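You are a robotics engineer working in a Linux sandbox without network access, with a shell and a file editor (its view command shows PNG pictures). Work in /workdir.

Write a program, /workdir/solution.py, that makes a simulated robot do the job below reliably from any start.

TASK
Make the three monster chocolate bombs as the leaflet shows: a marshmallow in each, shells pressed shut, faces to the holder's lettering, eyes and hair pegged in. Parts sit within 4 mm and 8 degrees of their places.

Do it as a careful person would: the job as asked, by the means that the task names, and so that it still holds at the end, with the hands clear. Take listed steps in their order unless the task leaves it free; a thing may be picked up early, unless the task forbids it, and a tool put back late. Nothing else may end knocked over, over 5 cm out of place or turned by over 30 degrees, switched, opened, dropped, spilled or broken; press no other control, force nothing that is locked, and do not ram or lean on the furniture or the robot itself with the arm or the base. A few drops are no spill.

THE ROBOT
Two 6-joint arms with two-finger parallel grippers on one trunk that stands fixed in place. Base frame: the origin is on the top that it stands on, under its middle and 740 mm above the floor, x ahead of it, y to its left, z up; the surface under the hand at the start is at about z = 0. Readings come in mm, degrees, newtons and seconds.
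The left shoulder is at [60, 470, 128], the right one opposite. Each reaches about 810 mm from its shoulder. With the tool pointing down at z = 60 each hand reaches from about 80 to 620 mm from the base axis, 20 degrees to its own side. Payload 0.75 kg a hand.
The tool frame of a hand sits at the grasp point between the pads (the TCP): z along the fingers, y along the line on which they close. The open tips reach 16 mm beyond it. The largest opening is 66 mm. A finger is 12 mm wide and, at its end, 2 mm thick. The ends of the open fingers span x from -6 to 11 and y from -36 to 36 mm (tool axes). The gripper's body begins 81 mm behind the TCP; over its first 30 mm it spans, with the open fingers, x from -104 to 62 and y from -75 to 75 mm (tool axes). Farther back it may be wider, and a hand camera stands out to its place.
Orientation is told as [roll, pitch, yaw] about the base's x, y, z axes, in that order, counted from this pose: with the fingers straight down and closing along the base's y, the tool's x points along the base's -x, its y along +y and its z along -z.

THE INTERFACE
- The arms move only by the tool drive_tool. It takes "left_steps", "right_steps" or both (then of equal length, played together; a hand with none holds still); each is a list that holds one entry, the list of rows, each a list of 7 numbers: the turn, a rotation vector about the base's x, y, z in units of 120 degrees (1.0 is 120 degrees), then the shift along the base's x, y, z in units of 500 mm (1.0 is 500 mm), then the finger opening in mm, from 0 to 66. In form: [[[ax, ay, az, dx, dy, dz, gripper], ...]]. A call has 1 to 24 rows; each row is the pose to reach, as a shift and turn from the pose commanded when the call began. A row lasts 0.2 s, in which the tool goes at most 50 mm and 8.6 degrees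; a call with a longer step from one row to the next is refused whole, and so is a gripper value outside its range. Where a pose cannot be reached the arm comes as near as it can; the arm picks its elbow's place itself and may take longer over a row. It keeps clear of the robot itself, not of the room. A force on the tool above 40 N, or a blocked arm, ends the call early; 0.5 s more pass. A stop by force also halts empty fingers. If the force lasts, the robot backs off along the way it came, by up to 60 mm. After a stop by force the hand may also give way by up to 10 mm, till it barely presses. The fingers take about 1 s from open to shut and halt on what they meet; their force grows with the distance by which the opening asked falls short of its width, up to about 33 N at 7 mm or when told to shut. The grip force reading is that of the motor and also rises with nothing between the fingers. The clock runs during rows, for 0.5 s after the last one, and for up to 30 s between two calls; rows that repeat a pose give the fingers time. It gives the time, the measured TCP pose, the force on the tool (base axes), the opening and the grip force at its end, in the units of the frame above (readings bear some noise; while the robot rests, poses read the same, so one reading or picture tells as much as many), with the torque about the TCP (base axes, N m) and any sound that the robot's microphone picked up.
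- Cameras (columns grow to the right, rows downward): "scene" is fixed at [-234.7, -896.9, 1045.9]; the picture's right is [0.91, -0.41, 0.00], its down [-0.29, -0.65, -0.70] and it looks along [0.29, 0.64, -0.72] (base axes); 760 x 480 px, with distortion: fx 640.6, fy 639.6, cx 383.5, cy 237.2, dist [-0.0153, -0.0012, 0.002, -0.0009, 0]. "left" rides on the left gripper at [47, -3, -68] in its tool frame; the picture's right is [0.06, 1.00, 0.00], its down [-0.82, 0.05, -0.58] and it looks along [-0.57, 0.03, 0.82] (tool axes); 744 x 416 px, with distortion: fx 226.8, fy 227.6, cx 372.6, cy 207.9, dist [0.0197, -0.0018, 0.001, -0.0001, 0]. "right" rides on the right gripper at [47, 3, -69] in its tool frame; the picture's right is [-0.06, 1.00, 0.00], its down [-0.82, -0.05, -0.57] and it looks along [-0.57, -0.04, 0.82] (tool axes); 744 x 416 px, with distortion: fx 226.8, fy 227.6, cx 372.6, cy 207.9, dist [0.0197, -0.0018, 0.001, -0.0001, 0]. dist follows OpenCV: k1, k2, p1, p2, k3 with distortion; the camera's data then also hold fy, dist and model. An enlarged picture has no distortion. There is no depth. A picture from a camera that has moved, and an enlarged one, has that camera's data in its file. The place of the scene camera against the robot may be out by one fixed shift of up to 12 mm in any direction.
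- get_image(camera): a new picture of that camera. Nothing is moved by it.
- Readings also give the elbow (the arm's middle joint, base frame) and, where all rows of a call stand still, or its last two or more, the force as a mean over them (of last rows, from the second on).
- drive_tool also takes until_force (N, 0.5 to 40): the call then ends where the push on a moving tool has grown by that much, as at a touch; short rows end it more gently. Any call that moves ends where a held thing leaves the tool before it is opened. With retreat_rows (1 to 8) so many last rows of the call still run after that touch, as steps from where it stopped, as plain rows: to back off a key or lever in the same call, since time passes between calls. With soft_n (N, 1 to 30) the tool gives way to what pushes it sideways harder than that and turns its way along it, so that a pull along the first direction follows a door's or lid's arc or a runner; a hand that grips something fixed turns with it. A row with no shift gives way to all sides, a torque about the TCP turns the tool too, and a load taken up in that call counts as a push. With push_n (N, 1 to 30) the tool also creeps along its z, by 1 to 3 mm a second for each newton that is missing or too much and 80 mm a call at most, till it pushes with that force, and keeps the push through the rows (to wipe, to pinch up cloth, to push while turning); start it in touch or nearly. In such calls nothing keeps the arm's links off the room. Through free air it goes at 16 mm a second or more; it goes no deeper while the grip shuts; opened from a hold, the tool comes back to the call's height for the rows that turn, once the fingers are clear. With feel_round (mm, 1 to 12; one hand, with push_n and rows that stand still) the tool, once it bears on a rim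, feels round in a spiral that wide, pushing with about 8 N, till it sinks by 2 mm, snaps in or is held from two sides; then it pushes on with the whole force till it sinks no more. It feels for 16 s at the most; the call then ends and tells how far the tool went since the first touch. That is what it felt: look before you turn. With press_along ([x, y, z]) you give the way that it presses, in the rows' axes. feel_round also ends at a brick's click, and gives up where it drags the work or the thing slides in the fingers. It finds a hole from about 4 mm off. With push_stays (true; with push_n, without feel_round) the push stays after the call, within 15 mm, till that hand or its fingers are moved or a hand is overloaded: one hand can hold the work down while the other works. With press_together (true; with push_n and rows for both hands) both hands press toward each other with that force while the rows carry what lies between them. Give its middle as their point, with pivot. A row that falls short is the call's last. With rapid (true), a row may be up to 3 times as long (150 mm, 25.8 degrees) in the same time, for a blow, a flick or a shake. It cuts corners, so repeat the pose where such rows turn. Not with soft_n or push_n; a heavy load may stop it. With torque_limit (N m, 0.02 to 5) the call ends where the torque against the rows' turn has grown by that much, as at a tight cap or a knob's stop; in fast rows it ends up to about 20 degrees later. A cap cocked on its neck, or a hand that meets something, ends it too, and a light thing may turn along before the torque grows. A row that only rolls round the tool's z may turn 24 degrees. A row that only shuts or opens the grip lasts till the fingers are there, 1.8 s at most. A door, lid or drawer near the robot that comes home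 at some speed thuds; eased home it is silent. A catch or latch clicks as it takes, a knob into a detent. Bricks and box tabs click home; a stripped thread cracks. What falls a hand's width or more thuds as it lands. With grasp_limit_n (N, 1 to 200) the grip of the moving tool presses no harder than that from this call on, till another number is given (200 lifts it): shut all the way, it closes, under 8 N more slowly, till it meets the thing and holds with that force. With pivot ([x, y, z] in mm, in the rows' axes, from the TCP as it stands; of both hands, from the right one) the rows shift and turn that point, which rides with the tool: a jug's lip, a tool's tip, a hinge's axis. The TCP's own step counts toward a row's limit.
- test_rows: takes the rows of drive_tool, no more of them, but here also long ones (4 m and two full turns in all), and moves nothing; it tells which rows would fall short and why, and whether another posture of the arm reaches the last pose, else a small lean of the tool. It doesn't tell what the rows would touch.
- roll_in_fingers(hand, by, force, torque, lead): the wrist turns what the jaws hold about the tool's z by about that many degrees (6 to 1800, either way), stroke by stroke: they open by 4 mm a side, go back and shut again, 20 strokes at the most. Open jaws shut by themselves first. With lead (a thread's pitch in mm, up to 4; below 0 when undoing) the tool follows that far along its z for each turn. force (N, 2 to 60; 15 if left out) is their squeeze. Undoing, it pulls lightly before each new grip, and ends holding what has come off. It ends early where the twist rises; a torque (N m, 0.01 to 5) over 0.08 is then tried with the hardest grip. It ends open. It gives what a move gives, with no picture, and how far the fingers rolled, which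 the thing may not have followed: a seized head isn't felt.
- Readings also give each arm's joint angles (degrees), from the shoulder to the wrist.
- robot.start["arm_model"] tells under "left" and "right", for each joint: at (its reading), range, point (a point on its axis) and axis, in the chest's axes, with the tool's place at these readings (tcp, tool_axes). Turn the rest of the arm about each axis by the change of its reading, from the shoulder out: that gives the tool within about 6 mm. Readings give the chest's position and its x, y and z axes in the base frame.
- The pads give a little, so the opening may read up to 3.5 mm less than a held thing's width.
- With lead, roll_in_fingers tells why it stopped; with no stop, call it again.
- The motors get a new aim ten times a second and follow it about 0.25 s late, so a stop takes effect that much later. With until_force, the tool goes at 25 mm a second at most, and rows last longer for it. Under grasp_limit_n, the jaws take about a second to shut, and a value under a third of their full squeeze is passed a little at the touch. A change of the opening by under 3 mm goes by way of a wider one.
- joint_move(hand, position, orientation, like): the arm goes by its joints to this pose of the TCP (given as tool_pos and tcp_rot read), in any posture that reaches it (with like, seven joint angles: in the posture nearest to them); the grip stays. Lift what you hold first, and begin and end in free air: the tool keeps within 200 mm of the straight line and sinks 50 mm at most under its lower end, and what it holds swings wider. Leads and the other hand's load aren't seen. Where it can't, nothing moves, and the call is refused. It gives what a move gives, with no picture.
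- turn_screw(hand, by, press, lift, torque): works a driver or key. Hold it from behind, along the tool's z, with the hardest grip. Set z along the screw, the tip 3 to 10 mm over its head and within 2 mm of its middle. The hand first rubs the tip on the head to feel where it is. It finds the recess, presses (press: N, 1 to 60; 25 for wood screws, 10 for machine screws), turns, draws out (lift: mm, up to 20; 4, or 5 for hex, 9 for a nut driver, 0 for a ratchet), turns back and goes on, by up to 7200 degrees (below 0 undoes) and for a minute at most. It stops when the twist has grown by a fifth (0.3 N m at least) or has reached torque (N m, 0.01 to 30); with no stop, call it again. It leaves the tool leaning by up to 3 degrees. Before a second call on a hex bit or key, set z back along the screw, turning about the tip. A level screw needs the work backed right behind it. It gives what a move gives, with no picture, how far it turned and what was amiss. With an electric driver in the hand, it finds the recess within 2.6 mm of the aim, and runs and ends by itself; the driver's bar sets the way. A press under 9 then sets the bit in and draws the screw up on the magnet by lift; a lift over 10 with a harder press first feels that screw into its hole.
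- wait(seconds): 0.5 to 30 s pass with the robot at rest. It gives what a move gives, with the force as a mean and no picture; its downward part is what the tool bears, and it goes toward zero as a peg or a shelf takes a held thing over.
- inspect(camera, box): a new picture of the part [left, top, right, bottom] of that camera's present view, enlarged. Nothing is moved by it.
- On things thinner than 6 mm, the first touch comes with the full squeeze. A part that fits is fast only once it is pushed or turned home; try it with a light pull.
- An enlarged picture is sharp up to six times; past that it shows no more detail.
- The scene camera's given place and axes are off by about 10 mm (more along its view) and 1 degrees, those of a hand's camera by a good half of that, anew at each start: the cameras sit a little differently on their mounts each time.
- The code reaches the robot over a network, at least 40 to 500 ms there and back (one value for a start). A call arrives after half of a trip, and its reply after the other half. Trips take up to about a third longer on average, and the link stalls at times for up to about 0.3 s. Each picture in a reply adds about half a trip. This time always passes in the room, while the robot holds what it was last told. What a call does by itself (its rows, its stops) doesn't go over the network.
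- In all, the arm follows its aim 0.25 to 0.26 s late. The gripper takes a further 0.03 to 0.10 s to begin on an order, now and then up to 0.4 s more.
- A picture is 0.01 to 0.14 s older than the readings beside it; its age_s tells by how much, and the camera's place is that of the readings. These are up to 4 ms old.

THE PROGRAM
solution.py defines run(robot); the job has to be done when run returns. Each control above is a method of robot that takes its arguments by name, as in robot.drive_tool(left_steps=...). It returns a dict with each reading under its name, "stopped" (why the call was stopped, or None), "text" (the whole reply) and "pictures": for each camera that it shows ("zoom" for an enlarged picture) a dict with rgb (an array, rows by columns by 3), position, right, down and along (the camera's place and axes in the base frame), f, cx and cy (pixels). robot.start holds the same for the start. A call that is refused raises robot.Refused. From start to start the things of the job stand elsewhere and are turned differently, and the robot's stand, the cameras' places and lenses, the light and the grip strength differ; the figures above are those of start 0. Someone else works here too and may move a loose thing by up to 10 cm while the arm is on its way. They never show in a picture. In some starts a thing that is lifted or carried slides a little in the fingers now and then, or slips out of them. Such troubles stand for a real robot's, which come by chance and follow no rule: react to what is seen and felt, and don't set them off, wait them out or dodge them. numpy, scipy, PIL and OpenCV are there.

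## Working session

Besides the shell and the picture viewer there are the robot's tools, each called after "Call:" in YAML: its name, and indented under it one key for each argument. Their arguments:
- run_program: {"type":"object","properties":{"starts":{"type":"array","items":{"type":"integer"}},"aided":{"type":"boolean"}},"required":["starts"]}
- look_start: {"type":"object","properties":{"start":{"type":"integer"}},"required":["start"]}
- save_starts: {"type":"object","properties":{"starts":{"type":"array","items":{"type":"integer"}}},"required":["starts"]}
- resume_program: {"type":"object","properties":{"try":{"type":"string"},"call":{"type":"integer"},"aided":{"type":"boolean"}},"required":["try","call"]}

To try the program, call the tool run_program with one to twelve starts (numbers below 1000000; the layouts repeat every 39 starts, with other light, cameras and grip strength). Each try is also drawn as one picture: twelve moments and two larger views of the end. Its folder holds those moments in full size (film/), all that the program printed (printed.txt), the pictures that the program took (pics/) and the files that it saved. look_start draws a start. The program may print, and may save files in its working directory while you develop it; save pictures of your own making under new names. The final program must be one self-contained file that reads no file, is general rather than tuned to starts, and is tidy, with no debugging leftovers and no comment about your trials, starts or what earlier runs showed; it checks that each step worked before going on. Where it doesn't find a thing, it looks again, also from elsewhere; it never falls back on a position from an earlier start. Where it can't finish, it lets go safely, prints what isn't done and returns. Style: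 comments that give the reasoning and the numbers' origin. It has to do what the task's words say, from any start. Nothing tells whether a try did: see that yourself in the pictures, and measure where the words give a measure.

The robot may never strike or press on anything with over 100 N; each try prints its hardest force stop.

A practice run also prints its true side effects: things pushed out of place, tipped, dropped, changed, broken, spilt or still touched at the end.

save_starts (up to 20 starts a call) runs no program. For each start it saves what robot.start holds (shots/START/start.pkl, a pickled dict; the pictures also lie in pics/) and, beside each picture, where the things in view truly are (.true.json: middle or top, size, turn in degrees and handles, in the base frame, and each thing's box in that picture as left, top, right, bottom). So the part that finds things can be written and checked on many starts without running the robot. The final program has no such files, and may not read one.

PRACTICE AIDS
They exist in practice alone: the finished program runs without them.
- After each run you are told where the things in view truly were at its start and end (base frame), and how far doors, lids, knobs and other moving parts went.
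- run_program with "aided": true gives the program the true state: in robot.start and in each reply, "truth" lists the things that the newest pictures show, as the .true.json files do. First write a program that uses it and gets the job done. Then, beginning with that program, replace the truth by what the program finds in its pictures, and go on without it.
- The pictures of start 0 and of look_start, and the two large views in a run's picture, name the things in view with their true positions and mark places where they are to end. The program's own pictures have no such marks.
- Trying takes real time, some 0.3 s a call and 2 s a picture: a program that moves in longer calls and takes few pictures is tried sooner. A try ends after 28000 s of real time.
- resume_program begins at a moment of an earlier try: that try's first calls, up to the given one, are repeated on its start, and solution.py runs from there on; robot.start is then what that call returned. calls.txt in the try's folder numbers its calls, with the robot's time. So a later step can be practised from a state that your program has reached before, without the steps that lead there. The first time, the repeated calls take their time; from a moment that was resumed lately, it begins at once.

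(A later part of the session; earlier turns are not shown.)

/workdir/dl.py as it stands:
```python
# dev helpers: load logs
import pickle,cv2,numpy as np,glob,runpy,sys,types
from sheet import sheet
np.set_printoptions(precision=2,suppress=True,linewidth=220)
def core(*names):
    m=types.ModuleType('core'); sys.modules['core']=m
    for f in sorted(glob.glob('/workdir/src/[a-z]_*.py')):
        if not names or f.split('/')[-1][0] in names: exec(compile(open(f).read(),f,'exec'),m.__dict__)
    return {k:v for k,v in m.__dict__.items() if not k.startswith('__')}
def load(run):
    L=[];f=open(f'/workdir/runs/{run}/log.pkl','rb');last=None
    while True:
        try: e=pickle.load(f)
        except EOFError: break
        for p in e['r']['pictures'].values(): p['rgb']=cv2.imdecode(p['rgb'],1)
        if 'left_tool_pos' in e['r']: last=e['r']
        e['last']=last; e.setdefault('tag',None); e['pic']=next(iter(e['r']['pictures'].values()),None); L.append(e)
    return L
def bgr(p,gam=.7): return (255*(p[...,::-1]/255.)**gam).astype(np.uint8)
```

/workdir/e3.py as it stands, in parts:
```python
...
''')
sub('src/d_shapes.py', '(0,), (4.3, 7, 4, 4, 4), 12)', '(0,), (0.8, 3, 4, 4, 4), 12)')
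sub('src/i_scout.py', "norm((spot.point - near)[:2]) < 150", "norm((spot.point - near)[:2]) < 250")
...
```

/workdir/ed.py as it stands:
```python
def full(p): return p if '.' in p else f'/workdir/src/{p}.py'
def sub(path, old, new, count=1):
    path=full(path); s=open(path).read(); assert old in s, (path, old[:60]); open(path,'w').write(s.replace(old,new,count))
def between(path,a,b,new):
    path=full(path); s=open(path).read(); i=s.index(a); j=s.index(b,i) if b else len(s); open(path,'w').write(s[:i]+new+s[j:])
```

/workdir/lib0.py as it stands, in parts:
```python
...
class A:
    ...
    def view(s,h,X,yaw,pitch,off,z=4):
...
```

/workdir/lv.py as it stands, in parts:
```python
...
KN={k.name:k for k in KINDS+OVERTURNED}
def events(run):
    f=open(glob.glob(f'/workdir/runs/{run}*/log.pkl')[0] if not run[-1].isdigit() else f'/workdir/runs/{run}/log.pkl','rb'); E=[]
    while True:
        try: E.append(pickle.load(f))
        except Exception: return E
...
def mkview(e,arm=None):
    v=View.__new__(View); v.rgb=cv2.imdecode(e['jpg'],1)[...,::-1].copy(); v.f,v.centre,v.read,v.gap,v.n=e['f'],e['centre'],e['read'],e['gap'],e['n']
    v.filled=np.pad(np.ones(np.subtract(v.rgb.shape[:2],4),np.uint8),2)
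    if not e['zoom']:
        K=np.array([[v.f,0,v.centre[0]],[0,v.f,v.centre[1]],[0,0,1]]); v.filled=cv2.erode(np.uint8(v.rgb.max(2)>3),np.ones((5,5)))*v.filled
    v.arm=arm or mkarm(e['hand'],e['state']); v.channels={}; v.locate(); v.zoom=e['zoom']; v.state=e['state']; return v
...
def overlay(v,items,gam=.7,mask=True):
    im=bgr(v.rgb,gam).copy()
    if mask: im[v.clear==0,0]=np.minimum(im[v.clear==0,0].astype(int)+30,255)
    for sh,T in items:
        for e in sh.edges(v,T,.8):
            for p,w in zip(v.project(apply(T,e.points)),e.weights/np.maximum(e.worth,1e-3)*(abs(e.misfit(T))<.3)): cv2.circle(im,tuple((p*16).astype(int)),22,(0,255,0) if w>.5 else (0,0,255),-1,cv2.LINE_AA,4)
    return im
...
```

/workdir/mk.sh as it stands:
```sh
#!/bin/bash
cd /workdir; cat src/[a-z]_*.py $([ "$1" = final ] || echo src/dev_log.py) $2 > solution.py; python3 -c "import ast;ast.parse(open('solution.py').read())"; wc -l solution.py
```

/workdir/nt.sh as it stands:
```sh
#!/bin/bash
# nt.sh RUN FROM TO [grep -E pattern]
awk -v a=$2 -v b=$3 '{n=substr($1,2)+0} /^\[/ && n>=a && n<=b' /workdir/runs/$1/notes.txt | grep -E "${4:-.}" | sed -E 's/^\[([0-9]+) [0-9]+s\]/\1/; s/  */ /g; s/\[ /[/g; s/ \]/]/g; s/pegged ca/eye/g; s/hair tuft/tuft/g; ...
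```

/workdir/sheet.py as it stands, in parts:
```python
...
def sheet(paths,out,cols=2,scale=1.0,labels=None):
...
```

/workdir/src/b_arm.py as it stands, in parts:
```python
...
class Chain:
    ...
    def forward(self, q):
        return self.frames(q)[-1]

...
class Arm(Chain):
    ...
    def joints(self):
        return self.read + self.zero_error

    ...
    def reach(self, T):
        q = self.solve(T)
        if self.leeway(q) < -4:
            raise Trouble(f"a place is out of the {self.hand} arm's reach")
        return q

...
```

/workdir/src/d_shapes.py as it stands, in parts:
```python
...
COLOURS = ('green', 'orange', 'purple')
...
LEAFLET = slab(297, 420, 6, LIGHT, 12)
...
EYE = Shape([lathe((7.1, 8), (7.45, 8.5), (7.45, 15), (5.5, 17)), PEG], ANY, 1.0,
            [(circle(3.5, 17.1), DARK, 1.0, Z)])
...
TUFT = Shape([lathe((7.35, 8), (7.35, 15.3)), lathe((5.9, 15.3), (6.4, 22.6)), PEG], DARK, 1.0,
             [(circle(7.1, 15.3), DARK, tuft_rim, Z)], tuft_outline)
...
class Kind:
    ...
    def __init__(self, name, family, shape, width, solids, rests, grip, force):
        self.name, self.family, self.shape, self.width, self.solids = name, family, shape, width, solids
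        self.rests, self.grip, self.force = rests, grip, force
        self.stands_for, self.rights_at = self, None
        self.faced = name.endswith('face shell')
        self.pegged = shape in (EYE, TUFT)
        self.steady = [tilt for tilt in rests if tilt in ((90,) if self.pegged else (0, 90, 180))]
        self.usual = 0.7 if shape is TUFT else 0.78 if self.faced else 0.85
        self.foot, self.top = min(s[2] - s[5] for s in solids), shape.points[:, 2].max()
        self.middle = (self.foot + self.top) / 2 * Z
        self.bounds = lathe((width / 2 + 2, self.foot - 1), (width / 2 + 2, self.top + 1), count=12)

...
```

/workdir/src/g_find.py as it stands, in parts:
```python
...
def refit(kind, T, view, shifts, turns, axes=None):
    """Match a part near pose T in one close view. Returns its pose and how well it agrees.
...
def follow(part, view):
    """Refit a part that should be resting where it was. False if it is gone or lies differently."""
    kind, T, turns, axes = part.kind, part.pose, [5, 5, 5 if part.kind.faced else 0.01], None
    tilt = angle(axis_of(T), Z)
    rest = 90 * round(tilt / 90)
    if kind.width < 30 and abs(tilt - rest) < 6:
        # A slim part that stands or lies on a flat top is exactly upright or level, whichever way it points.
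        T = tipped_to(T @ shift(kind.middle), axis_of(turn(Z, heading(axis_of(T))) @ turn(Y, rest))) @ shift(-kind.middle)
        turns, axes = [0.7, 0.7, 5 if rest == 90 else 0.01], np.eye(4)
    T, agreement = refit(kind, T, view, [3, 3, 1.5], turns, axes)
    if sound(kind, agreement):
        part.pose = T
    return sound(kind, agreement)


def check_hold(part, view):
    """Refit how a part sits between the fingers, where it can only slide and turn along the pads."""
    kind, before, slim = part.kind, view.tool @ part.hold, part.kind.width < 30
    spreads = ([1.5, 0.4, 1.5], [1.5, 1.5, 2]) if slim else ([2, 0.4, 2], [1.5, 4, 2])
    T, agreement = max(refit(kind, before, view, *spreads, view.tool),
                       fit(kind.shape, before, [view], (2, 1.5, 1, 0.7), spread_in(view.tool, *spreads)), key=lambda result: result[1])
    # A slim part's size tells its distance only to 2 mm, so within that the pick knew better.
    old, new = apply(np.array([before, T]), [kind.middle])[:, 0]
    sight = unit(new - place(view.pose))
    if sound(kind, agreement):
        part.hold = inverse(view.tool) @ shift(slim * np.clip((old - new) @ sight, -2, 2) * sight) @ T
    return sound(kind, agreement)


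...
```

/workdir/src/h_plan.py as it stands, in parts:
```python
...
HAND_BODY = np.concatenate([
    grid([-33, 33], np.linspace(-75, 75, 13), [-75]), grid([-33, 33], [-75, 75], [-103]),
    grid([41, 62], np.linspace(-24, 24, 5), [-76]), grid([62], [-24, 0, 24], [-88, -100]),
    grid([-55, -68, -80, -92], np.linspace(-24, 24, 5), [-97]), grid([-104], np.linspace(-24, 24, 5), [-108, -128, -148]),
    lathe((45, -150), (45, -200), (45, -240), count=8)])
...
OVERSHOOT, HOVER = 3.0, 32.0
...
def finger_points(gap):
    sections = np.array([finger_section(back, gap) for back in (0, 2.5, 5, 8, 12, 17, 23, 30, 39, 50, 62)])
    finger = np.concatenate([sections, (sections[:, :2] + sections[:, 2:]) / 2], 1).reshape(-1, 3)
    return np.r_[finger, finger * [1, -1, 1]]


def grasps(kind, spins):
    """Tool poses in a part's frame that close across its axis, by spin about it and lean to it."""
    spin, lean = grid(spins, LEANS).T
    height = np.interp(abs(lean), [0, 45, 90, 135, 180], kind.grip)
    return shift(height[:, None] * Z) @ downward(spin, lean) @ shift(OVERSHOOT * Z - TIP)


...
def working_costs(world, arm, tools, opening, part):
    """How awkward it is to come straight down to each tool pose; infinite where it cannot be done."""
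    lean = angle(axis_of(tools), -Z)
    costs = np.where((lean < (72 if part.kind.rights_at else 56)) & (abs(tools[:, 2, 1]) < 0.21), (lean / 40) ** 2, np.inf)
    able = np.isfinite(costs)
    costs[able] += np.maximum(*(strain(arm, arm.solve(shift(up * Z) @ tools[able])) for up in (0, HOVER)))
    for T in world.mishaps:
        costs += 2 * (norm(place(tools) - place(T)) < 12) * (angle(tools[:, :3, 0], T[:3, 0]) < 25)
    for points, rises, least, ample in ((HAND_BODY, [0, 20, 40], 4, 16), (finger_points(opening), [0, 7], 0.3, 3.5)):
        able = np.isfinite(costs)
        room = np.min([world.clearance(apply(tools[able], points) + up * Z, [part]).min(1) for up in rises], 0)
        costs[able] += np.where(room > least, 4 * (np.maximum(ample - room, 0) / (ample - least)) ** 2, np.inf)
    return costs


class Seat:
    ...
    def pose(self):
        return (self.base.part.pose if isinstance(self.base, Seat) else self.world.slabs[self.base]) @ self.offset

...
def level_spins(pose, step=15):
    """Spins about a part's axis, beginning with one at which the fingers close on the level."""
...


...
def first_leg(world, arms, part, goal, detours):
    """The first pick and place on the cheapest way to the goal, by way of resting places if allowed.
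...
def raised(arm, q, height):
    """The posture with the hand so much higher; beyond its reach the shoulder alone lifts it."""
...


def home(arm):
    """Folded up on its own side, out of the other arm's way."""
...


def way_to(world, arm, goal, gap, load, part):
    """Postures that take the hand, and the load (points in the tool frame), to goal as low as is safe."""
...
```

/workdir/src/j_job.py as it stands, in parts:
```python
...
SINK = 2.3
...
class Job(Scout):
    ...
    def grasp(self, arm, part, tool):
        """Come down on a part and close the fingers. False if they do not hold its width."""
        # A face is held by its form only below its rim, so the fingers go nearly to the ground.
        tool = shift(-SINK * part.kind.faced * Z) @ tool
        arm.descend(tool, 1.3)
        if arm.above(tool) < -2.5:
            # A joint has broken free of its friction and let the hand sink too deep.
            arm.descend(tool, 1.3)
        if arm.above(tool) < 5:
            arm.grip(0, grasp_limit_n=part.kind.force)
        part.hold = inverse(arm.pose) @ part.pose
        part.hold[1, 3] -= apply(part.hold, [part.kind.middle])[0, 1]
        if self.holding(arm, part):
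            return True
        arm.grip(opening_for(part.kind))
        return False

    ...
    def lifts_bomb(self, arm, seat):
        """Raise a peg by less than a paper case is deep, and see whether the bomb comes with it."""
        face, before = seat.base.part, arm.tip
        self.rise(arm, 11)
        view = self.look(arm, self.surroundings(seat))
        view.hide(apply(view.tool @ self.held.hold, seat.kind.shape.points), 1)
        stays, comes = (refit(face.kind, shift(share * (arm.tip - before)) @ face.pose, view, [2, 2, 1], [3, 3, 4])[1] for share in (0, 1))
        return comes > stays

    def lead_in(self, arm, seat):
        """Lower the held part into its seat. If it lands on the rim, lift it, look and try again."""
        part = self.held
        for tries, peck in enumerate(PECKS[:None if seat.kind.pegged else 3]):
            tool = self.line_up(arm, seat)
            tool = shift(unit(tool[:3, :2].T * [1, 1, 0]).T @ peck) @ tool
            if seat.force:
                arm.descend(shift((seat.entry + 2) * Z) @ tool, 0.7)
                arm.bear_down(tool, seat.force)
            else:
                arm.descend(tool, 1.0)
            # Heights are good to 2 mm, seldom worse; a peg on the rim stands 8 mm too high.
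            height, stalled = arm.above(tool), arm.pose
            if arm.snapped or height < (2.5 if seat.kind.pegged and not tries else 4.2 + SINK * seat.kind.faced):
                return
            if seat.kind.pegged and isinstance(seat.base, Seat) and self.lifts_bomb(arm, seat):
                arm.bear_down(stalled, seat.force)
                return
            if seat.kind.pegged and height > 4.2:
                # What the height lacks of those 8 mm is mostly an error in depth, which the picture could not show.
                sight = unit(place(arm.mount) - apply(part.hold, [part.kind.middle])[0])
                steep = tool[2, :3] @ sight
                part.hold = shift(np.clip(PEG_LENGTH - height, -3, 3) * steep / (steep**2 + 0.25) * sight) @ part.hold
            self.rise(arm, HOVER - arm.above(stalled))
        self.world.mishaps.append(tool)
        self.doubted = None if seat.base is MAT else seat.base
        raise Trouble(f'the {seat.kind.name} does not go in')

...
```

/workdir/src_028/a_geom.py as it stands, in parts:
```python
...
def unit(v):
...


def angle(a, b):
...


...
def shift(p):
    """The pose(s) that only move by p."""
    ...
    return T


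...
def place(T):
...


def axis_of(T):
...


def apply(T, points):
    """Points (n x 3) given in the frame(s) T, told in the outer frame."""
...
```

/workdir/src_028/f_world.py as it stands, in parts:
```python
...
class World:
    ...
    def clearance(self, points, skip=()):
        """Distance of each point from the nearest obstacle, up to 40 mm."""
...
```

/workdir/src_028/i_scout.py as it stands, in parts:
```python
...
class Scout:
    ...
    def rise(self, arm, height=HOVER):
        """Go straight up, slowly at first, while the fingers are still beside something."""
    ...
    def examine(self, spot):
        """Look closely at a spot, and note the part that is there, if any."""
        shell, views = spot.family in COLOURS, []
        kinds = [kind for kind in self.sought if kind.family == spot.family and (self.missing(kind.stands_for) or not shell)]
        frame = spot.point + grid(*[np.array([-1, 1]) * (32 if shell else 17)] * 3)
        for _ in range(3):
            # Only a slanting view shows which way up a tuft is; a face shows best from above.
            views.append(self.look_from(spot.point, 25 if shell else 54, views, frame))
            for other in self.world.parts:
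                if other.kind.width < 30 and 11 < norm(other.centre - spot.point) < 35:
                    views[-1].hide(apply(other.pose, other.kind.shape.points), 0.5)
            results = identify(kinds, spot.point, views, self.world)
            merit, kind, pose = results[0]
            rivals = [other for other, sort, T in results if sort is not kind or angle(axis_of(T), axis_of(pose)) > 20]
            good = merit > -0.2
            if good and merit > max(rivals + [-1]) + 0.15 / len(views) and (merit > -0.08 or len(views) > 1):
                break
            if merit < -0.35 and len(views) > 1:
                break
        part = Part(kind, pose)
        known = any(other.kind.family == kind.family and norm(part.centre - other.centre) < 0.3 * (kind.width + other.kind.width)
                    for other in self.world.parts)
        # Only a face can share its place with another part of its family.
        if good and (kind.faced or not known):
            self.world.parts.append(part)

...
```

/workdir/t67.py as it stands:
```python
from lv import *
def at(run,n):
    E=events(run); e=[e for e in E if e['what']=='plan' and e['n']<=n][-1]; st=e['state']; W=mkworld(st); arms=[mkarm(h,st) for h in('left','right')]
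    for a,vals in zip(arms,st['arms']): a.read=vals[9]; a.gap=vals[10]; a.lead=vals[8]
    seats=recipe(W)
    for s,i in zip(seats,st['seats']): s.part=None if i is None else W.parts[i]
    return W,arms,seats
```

```bash
cd /workdir && W=230 ./nt.sh 029_start17 498 625 "PLAN|hold|base|bear|descend|TROUBLE|truth" | grep -vE "^(518|531|543|555|567|580) truth" | sed -E 's/ mm\[[^;]*;//; s/ eye\[[^;]*;//g'| head -48;  python3 lv.py 029_start17 509 522 535 547 559 571
```

```text
500 truth tuft[121 -239 12] t0 y-141;
504 descend 4 miss [-0 -0.3 1.3] rot 0.6 F [0 -0 1]
510 truth gB[294 99 38] t0 y2; tuft[348 115 110] t2 y117;
510 hold tuft 0.65 ok gap 13.7 moved [-1.2 -0.4 0.2 0.4 -0 0.2] [343.4 116.8 106.8] tilt 0.6@94 yaw -111
510 base gF 0.7 ok moved [-0.7 0.2 -1.4 0.3 1.4 0.2] [289 100.1 48.5] tilt 1.4@-12 yaw -167
514 descend 4 miss [1.2 1 -7.1] rot 0.5 F [5 -2 5] 0>0.4/5
516 bear 6 miss [1.1 1.1 -17.2] gap 13.7 0>3.8/7 0>0.3/3 
521 truth gB[294 98 38] t0 y2; tuft[350 115 112] t2 y118;
521 hold tuft 0.65 ok gap 13.7 moved [0 0 -0 -0.3 0.3 0] [345.4 116.8 107.1] tilt 1.6@21 yaw -111
521 base gF 0.7 ok moved [-0.3 -0.4 -1.2 -0.8 1.3 -0.4] [288.7 99.7 48.7] tilt 1.5@32 yaw -167
525 descend 4 miss [0.3 0.4 -0.6] rot 1.3 F [2 -1 1]
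529 bear 6 miss [0.4 0.1 -6.5] gap 13.7 0>0.1/1 0>3.8/4 3>3.9/7 0>0.1/3 
534 truth gB[293 99 38] t0 y5; tuft[351 114 111] t1 y117;
534 hold tuft 0.63 ok gap 13.7 moved [-0.2 -0.1 0 -0.1 0.4 0.1] [346.1 115.8 106.8] tilt 2.0@42 yaw -112
534 base gF 0.7 ok moved [-1.3 0.7 -1.5 0.4 1.2 3] [287.4 100.4 48.5] tilt 1.3@-15 yaw -164
539 descend 5 miss [0.1 1.3 -5.7] rot 1.6 F [0 1 5] 0>0.2/5
541 bear 6 miss [0.4 1.3 -15.7] gap 13.7 0>3.9/8 0>0.1/5 
546 truth gB[292 99 38] t0 y5; tuft[348 120 113] t3 y122;
546 hold tuft 0.72 ok gap 13.7 moved [0 0 -0 0 0.4 0.1] [343.6 121.2 106.4] tilt 1.4@2 yaw -106
546 base gF 0.71 ok moved [0.2 -0.3 -1.3 -0.3 1.3 0.2] [287.6 100.1 48.6] tilt 1.3@14 yaw -164
549 descend 3 miss [0.3 -0 0.1] rot 1 F [2 -1 2]
553 bear 6 miss [0.7 1.2 -5.5] gap 13.7 0>-0.4/3 0>3.9/5 3>3.7/10 0>0.3/3 
558 truth gB[293 99 38] t0 y9; tuft[348 118 111] t2 y121;
558 hold tuft 0.66 ok gap 13.7 moved [-0.2 -0.1 0 -0.1 0.4 0.1] [342.8 120.1 106.9] tilt 1.8@21 yaw -107
558 base gF 0.71 ok moved [0.5 0.5 -1.4 0.1 1.2 3.8] [288.1 100.6 48.5] tilt 1.2@-2 yaw -160
562 descend 4 miss [0.3 1 -5.3] rot 1.4 F [1 -1 3] 0>0.1/3
565 bear 6 miss [0.6 1.4 -15.2] gap 13.7 0>3.9/4 3>3.8/9 0>0.2/4 
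570 truth gB[293 98 38] t0 y9; tuft[349 119 113] t3 y120;
570 hold tuft 0.71 ok gap 13.7 moved [0.1 0 -0 -0.1 0.3 0] [344.1 120 105.7] tilt 1.1@40 yaw -108
570 base gF 0.73 ok moved [-0.3 -1.4 -1.4 -0.4 1 -0.3] [287.8 99.2 48.6] tilt 1.1@21 yaw -160
574 descend 4 miss [0.4 0.1 -0.8] rot 0.9 F [1 -1 1]
578 bear 6 miss [-0.1 0.2 -5.3] gap 13.7 0>-0.7/1 0>3.1/3 3>3.7/9 0>0.3/3 
581 TROUBLE the tuft does not go in
591 descend 5 miss [-0.3 3.3 -8] rot 1 F [-0 -3 7] 0>0.2/7
595 truth gB[293 98 38] t0 y8;
595 base gF 0.81 ok moved [0.3 -0.7 -1.2 0.1 1.4 -0.8] [288.1 98.5 48.7] tilt 1.4@-6 yaw -161
597 truth tuft[121 -244 12] t0 y-136;
600 truth tuft[121 -244 12] t0 y-136;
600 PLAN tuft [117 -243 12] tilt 0 cost 7.9 left lean 45 to goal [301.1 102.7 68.8] tilt 1.4@-6 yaw -161 2.2s
604 truth tuft[121 -244 12] t0 y-136;
607 descend 3 miss [-0.1 0.5 0.1] rot 0.2 F [0 -2 2]
613 truth gB[293 98 38] t0 y8; tuft[348 120 118] t1 y138;
613 hold tuft 0.76 ok gap 13.4 moved [-0.6 -0.3 0.1 0.5 -0.1 0.1] [342.5 121.9 107.2] tilt 1.1@8 yaw -91
613 base gF 0.74 ok moved [0.1 0.5 -1.4 -0 1.5 0.3] [288.2 98.9 48.6] tilt 1.5@0 yaw -161
617 descend 4 miss [0.4 -0.5 -0.2] rot 0.2 F [1 -1 1]
623 bear 6 miss [-0 0.7 -1.1] gap 13.4 0>0.5/2 0>-0.7/1 0>1.0/4 3>0.8/6 6>0.7/8 0>0.4/5 Traceback (most recent call last):
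  File "/workdir/lv.py", line 37, in <module>
    if __name__=='__main__': show(sys.argv[1],list(map(int,sys.argv[2:])))
                             ~~~~^^^^^^^^^^^^^^^^^^^^^^^^^^^^^^^^^^^^^^^^^
  File "/workdir/lv.py", line 36, in show
    sheet(ims,out,cols,scale,lab)
    ~~~~~^^^^^^^^^^^^^^^^^^^^^^^^
  File "/workdir/sheet.py", line 10, in sheet
    h=max(i.shape[0] for i in ims);w=max(i.shape[1] for i in ims)
ValueError: max() iterable argument is empty
```

View /workdir/v/s1.png

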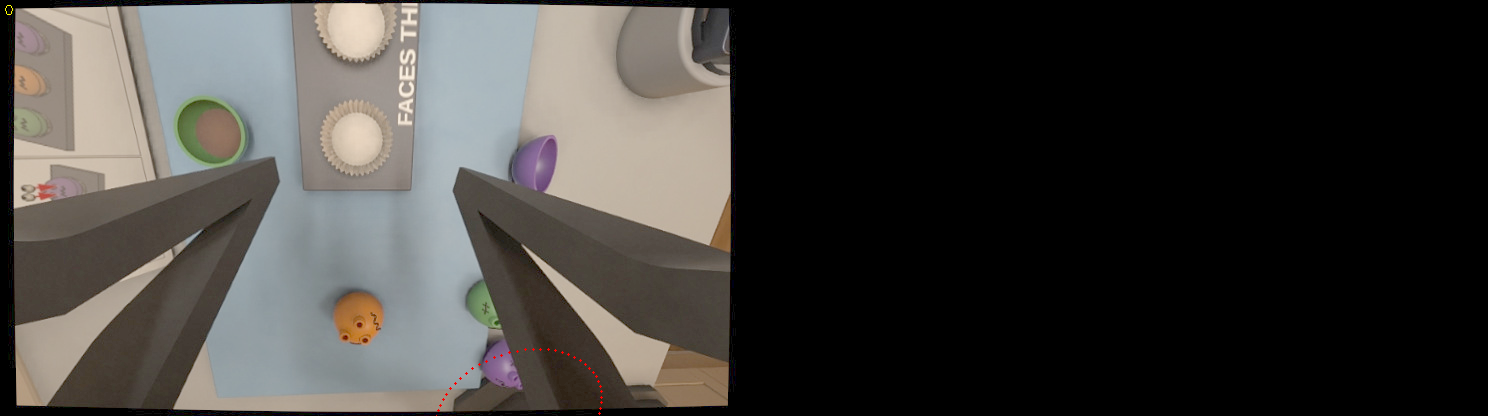

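```bash
cd /workdir && W=230 ./nt.sh 029_start19 622 645 "PLAN|hold|follow|descend|TROUBLE|truth|grip" | sed -E 's/ mm\[[^;]*;//'; W=230 ./nt.sh 029_start26 395 420 "PLAN|hold|follow|descend|TROUBLE|truth|grip" | sed -E 's/ mm\[[^;]*;//'; python3 - <<'E'
import sys; sys.path.insert(0,'/workdir')
from lv import *
ims=[];lab=[]
for run,ns in (('029_start19',[635]),('029_start26',[406]),('029_start17',[510,613])):
    E=events(run)
    for e in E:
        if e['what']=='view' and e['n'] in ns:
            it=[(KN[x['kind']].shape,x['pose']) for x in E if x.get('view')==e['n'] and x['what']=='hold']
            ims.append(overlay(mkview(e),it,.55)); lab.append(e['n'])
sheet(ims,'v/s1.png',2,1,lab)
E
```

```text
624 truth gB[290 94 38] t0 y127; tuft[304 95 81] t0 y3; eye[286 104 78] t0 y169; eye[286 85 78] t0 y-9; gF[290 94 60] t0 y-88;
624 PLAN tuft [254 -331 24] tilt 0 cost 0.7 right lean 0 to goal [307.4 10 68.6] tilt 0.1@-91 yaw -174 1.0s
627 truth tuft[252 -331 24] t0 y-50;
627 follow tuft 0.72 ok moved [0.9 -0.2 -0.4 0.1 0 0] [254.9 -330.7 11.9] tilt 0.1@-80 yaw -2
630 descend 3 miss [-0.3 0.7 0.1] rot 0.6 F [0 0 1]
631 grip 13.5
635 truth oB[290 7 38] t0 y178; eye[284 16 78] t0 y-140; eye[287 -2 78] t0 y169; tuft[324 7 117] t1 y-169;
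635 hold tuft 0.38 BAD gap 13.5 moved [0 0 0 0 0 0] [328.1 7.6 105.9] tilt 0.7@12 yaw -122
635 TROUBLE the tuft is not in the fingers as it was
636 grip 13.5
642 descend 3 miss [-0.3 0.1 -0] rot 0.3 F [1 -1 5]
396 truth gB[290 94 38] t0 y83; eye[285 85 78] t0 y-17; eye[285 104 78] t0 y-161;
396 PLAN eye [406 -149 21] tilt 0 cost 0 right lean 0 to goal [281 -4.1 70.9] tilt 2.1@-9 yaw 179 4.7s
399 truth eye[412 -147 21] t0 y-151;
399 follow eye 0.97 ok moved [0.9 -0.1 -1.1 0.2 -0.2 -0] [407.4 -149.3 11.8] tilt 0.3@-122 yaw -3
402 descend 3 miss [0.1 1 1.2] rot 0.4 F [1 2 1]
403 grip 14.6
406 truth oB[290 7 38] t0 y-142; eye[287 -23 117] t17 y-141;
406 hold eye 0.43 BAD gap 14.6 moved [0 0 0 0 0 0] [282.1 -24.2 108.2] tilt 1.7@-23 yaw 6
406 TROUBLE the eye is not in the fingers as it was
407 grip 14.6
412 descend 3 miss [-0.6 -0.5 -0.3] rot 0.1 F [0 0 2]
416 truth eye[412 -147 18] t52 y-140;
416 PLAN eye [363 -316 21] tilt 0 cost 0 right lean 0 to goal [281 -4.1 70.9] tilt 2.1@-9 yaw 179 4.7s
419 truth eye[369 -314 21] t0 y-139;
419 follow eye 0.98 ok moved [-0.7 -0.4 -1 -0.4 -0.2 -0] [362.7 -316.5 11.7] tilt 0.4@120 yaw -19
```

View /workdir/v/s1.png

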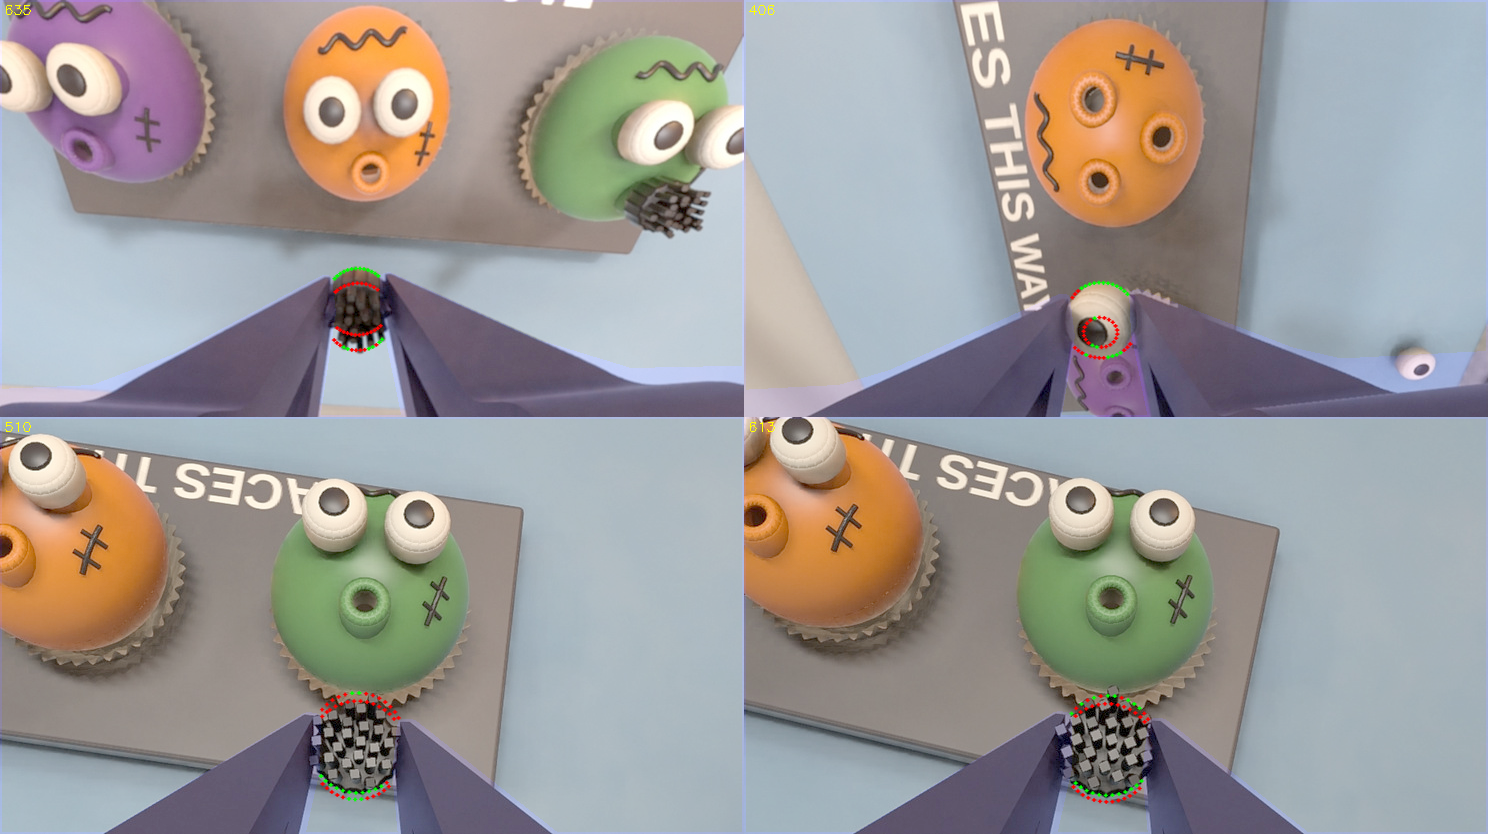

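```bash
cd /workdir && cat > e1.py <<'E'
from ed import *
between('h_plan','    lean = angle(axis_of(tools), -Z)','    able = np.isfinite(costs)\n    costs[able] += np.maximum(*','''    lean, roll = angle(axis_of(tools), -Z), abs(angle(tools[:, :3, 1], Z) - 90)
    costs = np.where((lean < (72 if part.kind.rights_at else 56)) & (roll < (12 if part.kind.slim else 20)),
                     (lean / 40) ** 2 + np.maximum(roll - 12, 0), np.inf)
''')
sub('h_plan','''    for points, rises, least, ample in ((HAND_BODY, [0, 20, 40], 4, 16), (finger_points(opening), [0, 7], 0.3, 3.5)):''',
'''    # For a shell the fingertips may at a pinch be planned into the ground: they hold it when they stop short.
    for points, rises, least, ample, pinch in ((HAND_BODY, [0, 20, 40], 4, 16, 0), (finger_points(opening), [0, 7], 0.3, 3.5, 3)):''')
sub('h_plan','np.where(room > least, 4','np.where(room > least - pinch * (not part.kind.slim), 4')
sub('d_shapes',"        self.pegged = shape in (EYE, TUFT)\n","        self.pegged, self.slim = shape in (EYE, TUFT), family not in COLOURS\n")
sub('g_find',"kind, before, slim = part.kind, view.tool @ part.hold, part.kind.width < 30","kind, before = part.kind, view.tool @ part.hold")
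sub('g_find',"if slim else","if kind.slim else")
sub('g_find',"shift(slim *","shift(kind.slim *")
sub('g_find',"kind.width < 30","kind.slim")
sub('i_scout',"other.kind.width < 30","other.kind.slim")
sub('j_job','''        tool = shift(-SINK * part.kind.faced * Z) @ tool
''','''        room = self.world.clearance(apply(tool, finger_points(arm.opening)), [part]).min()
        tool = shift(-min(SINK * part.kind.faced, room + 2) * Z) @ tool
''')
between('j_job','        stays, comes =','    def lead_in','''        T, _ = max((refit(face.kind, shift(share * (arm.tip - before)) @ face.pose, view, [2, 2, 1], [3, 3, 4]) for share in (0, 1)),
                   key=lambda result: result[1])
        return T[2, 3] > face.pose[2, 3] + 3.5

''')
between('j_job','            if seat.kind.pegged and height > 4.2:','            self.rise(arm, HOVER -','''            if part.kind.slim and height > 4.2:
                # A touch at another height than the rim's shows an error in depth, which the picture could not.
                sight = unit(place(arm.mount) - apply(part.hold, [part.kind.middle])[0])
                steep = tool[2, :3] @ sight
                part.hold = shift(np.clip(seat.entry - height, -10, 3) * steep / (steep**2 + 0.25) * sight) @ part.hold
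''')
E
python3 e1.py; grep -n "width < 30\|width > 30" src/*.py; ./mk.sh; cat > t70.py <<'E'
from t67 import *
import time
for run,n in (('029_start20',310),('029_start19',313),('029_start19',364)):
    W,arms,seats=at(run,n)
    part=[p for p in W.parts if p.kind.name=='purple face shell'][0]; goal=seats[8]
    for det in (False,True):
        t=time.time(); leg=first_leg(W,arms,part,goal,det); T=part.pose@leg.grasp
        print(run,det,round(leg.cost,1),leg.arm.hand,'lean %.0f roll %.0f'%(angle(axis_of(T),-Z),angle(T[:3,1],Z)-90),leg.seat is goal,place(leg.seat.pose).round(),'%.1fs'%(time.time()-t))
        arm=leg.arm; arm.read=home(arm)-arm.zero_error
        try: way_to(W,arm,arm.reach(shift(HOVER*Z)@T),65,np.zeros((0,3)),part)
        except Trouble as e: print(e)
E
python3 t70.py
```

```text
2241 solution.py
029_start20 False 13.0 left lean 26 roll -16 True [282. -80.  50.] 0.2s
029_start20 True 13.0 left lean 26 roll -16 True [282. -80.  50.] 5.4s
029_start19 False 8.6 left lean 18 roll -14 True [293. -76.  50.] 0.2s
029_start19 True 5.1 left lean 22 roll 7 False [179. -17.  17.] 5.9s
029_start19 False 5.4 left lean 19 roll -13 True [293. -76.  50.] 0.2s
029_start19 True 5.0 left lean 19 roll 7 False [179. -17.  17.] 5.8s
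```

```bash
cd /workdir && cat > t71.py <<'E'
from t67 import *
E=events('029_start19'); e=[e for e in E if e['what']=='plan' and e['n']==364][0]
import t67
t67.events=lambda run:[e]
W,arms,seats=at('029_start19',364)
part=[p for p in W.parts if p.kind.name=='purple face shell'][0]; arm=arms[0]; print(arm.joints.round(),place(arm.pose).round(),place(W.slabs[LEAFLET]))
tools=part.pose@grasps(part.kind,level_spins(part.pose)); c=working_costs(W,arm,tools,65,part)
for k in np.flatnonzero(c<5):
    T=tools[k]; q=arm.reach(shift(HOVER*Z)@T)
    try: way_to(W,arm,q,66,np.zeros((0,3)),part)
    except Trouble as ex:
        pts=np.r_[HAND_BODY,finger_points(66)]
        print(k,round(c[k],1),'lean %.0f'%angle(axis_of(T),-Z),q.round(),[W.clearance(apply(arm.forward(raised(arm,q,h)),pts),[part]).min().round() for h in (0,20,40,60,80,120)],apply(arm.forward(q),pts)[:,2].min())
print(W.clearance(apply(arm.pose,pts),[part]).min(), apply(arm.pose,pts)[:,2].min())
E
python3 t71.py
```

```text
[19. 10. 96. -0. 73. 19.] [439. 338. 128.] [567.67  64.03 135.88]
71 2.9 lean 33 [  13.   44.   59.   10.  108. -150.] [np.float64(11.0), np.float64(4.0), np.float64(4.0), np.float64(11.0), np.float64(25.0), np.float64(40.0)] 39.080926942962535
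503 3.6 lean 20 [ 14.  34.  74.   8.  90. -16.] [np.float64(9.0), np.float64(2.0), np.float64(-1.0), np.float64(7.0), np.float64(14.0), np.float64(31.0)] 36.494664315754264
504 2.8 lean 26 [ 15.  40.  65.   7. 100. -15.] [np.float64(9.0), np.float64(3.0), np.float64(2.0), np.float64(1.0), np.float64(1.0), np.float64(31.0)] 35.69941258867823
649 1.2 lean 33 [ 13.  46.  57.  10. 109.  30.] [np.float64(14.0), np.float64(10.0), np.float64(5.0), np.float64(7.0), np.float64(19.0), np.float64(40.0)] 39.0809269429624
40.0 111.60265902790381
```

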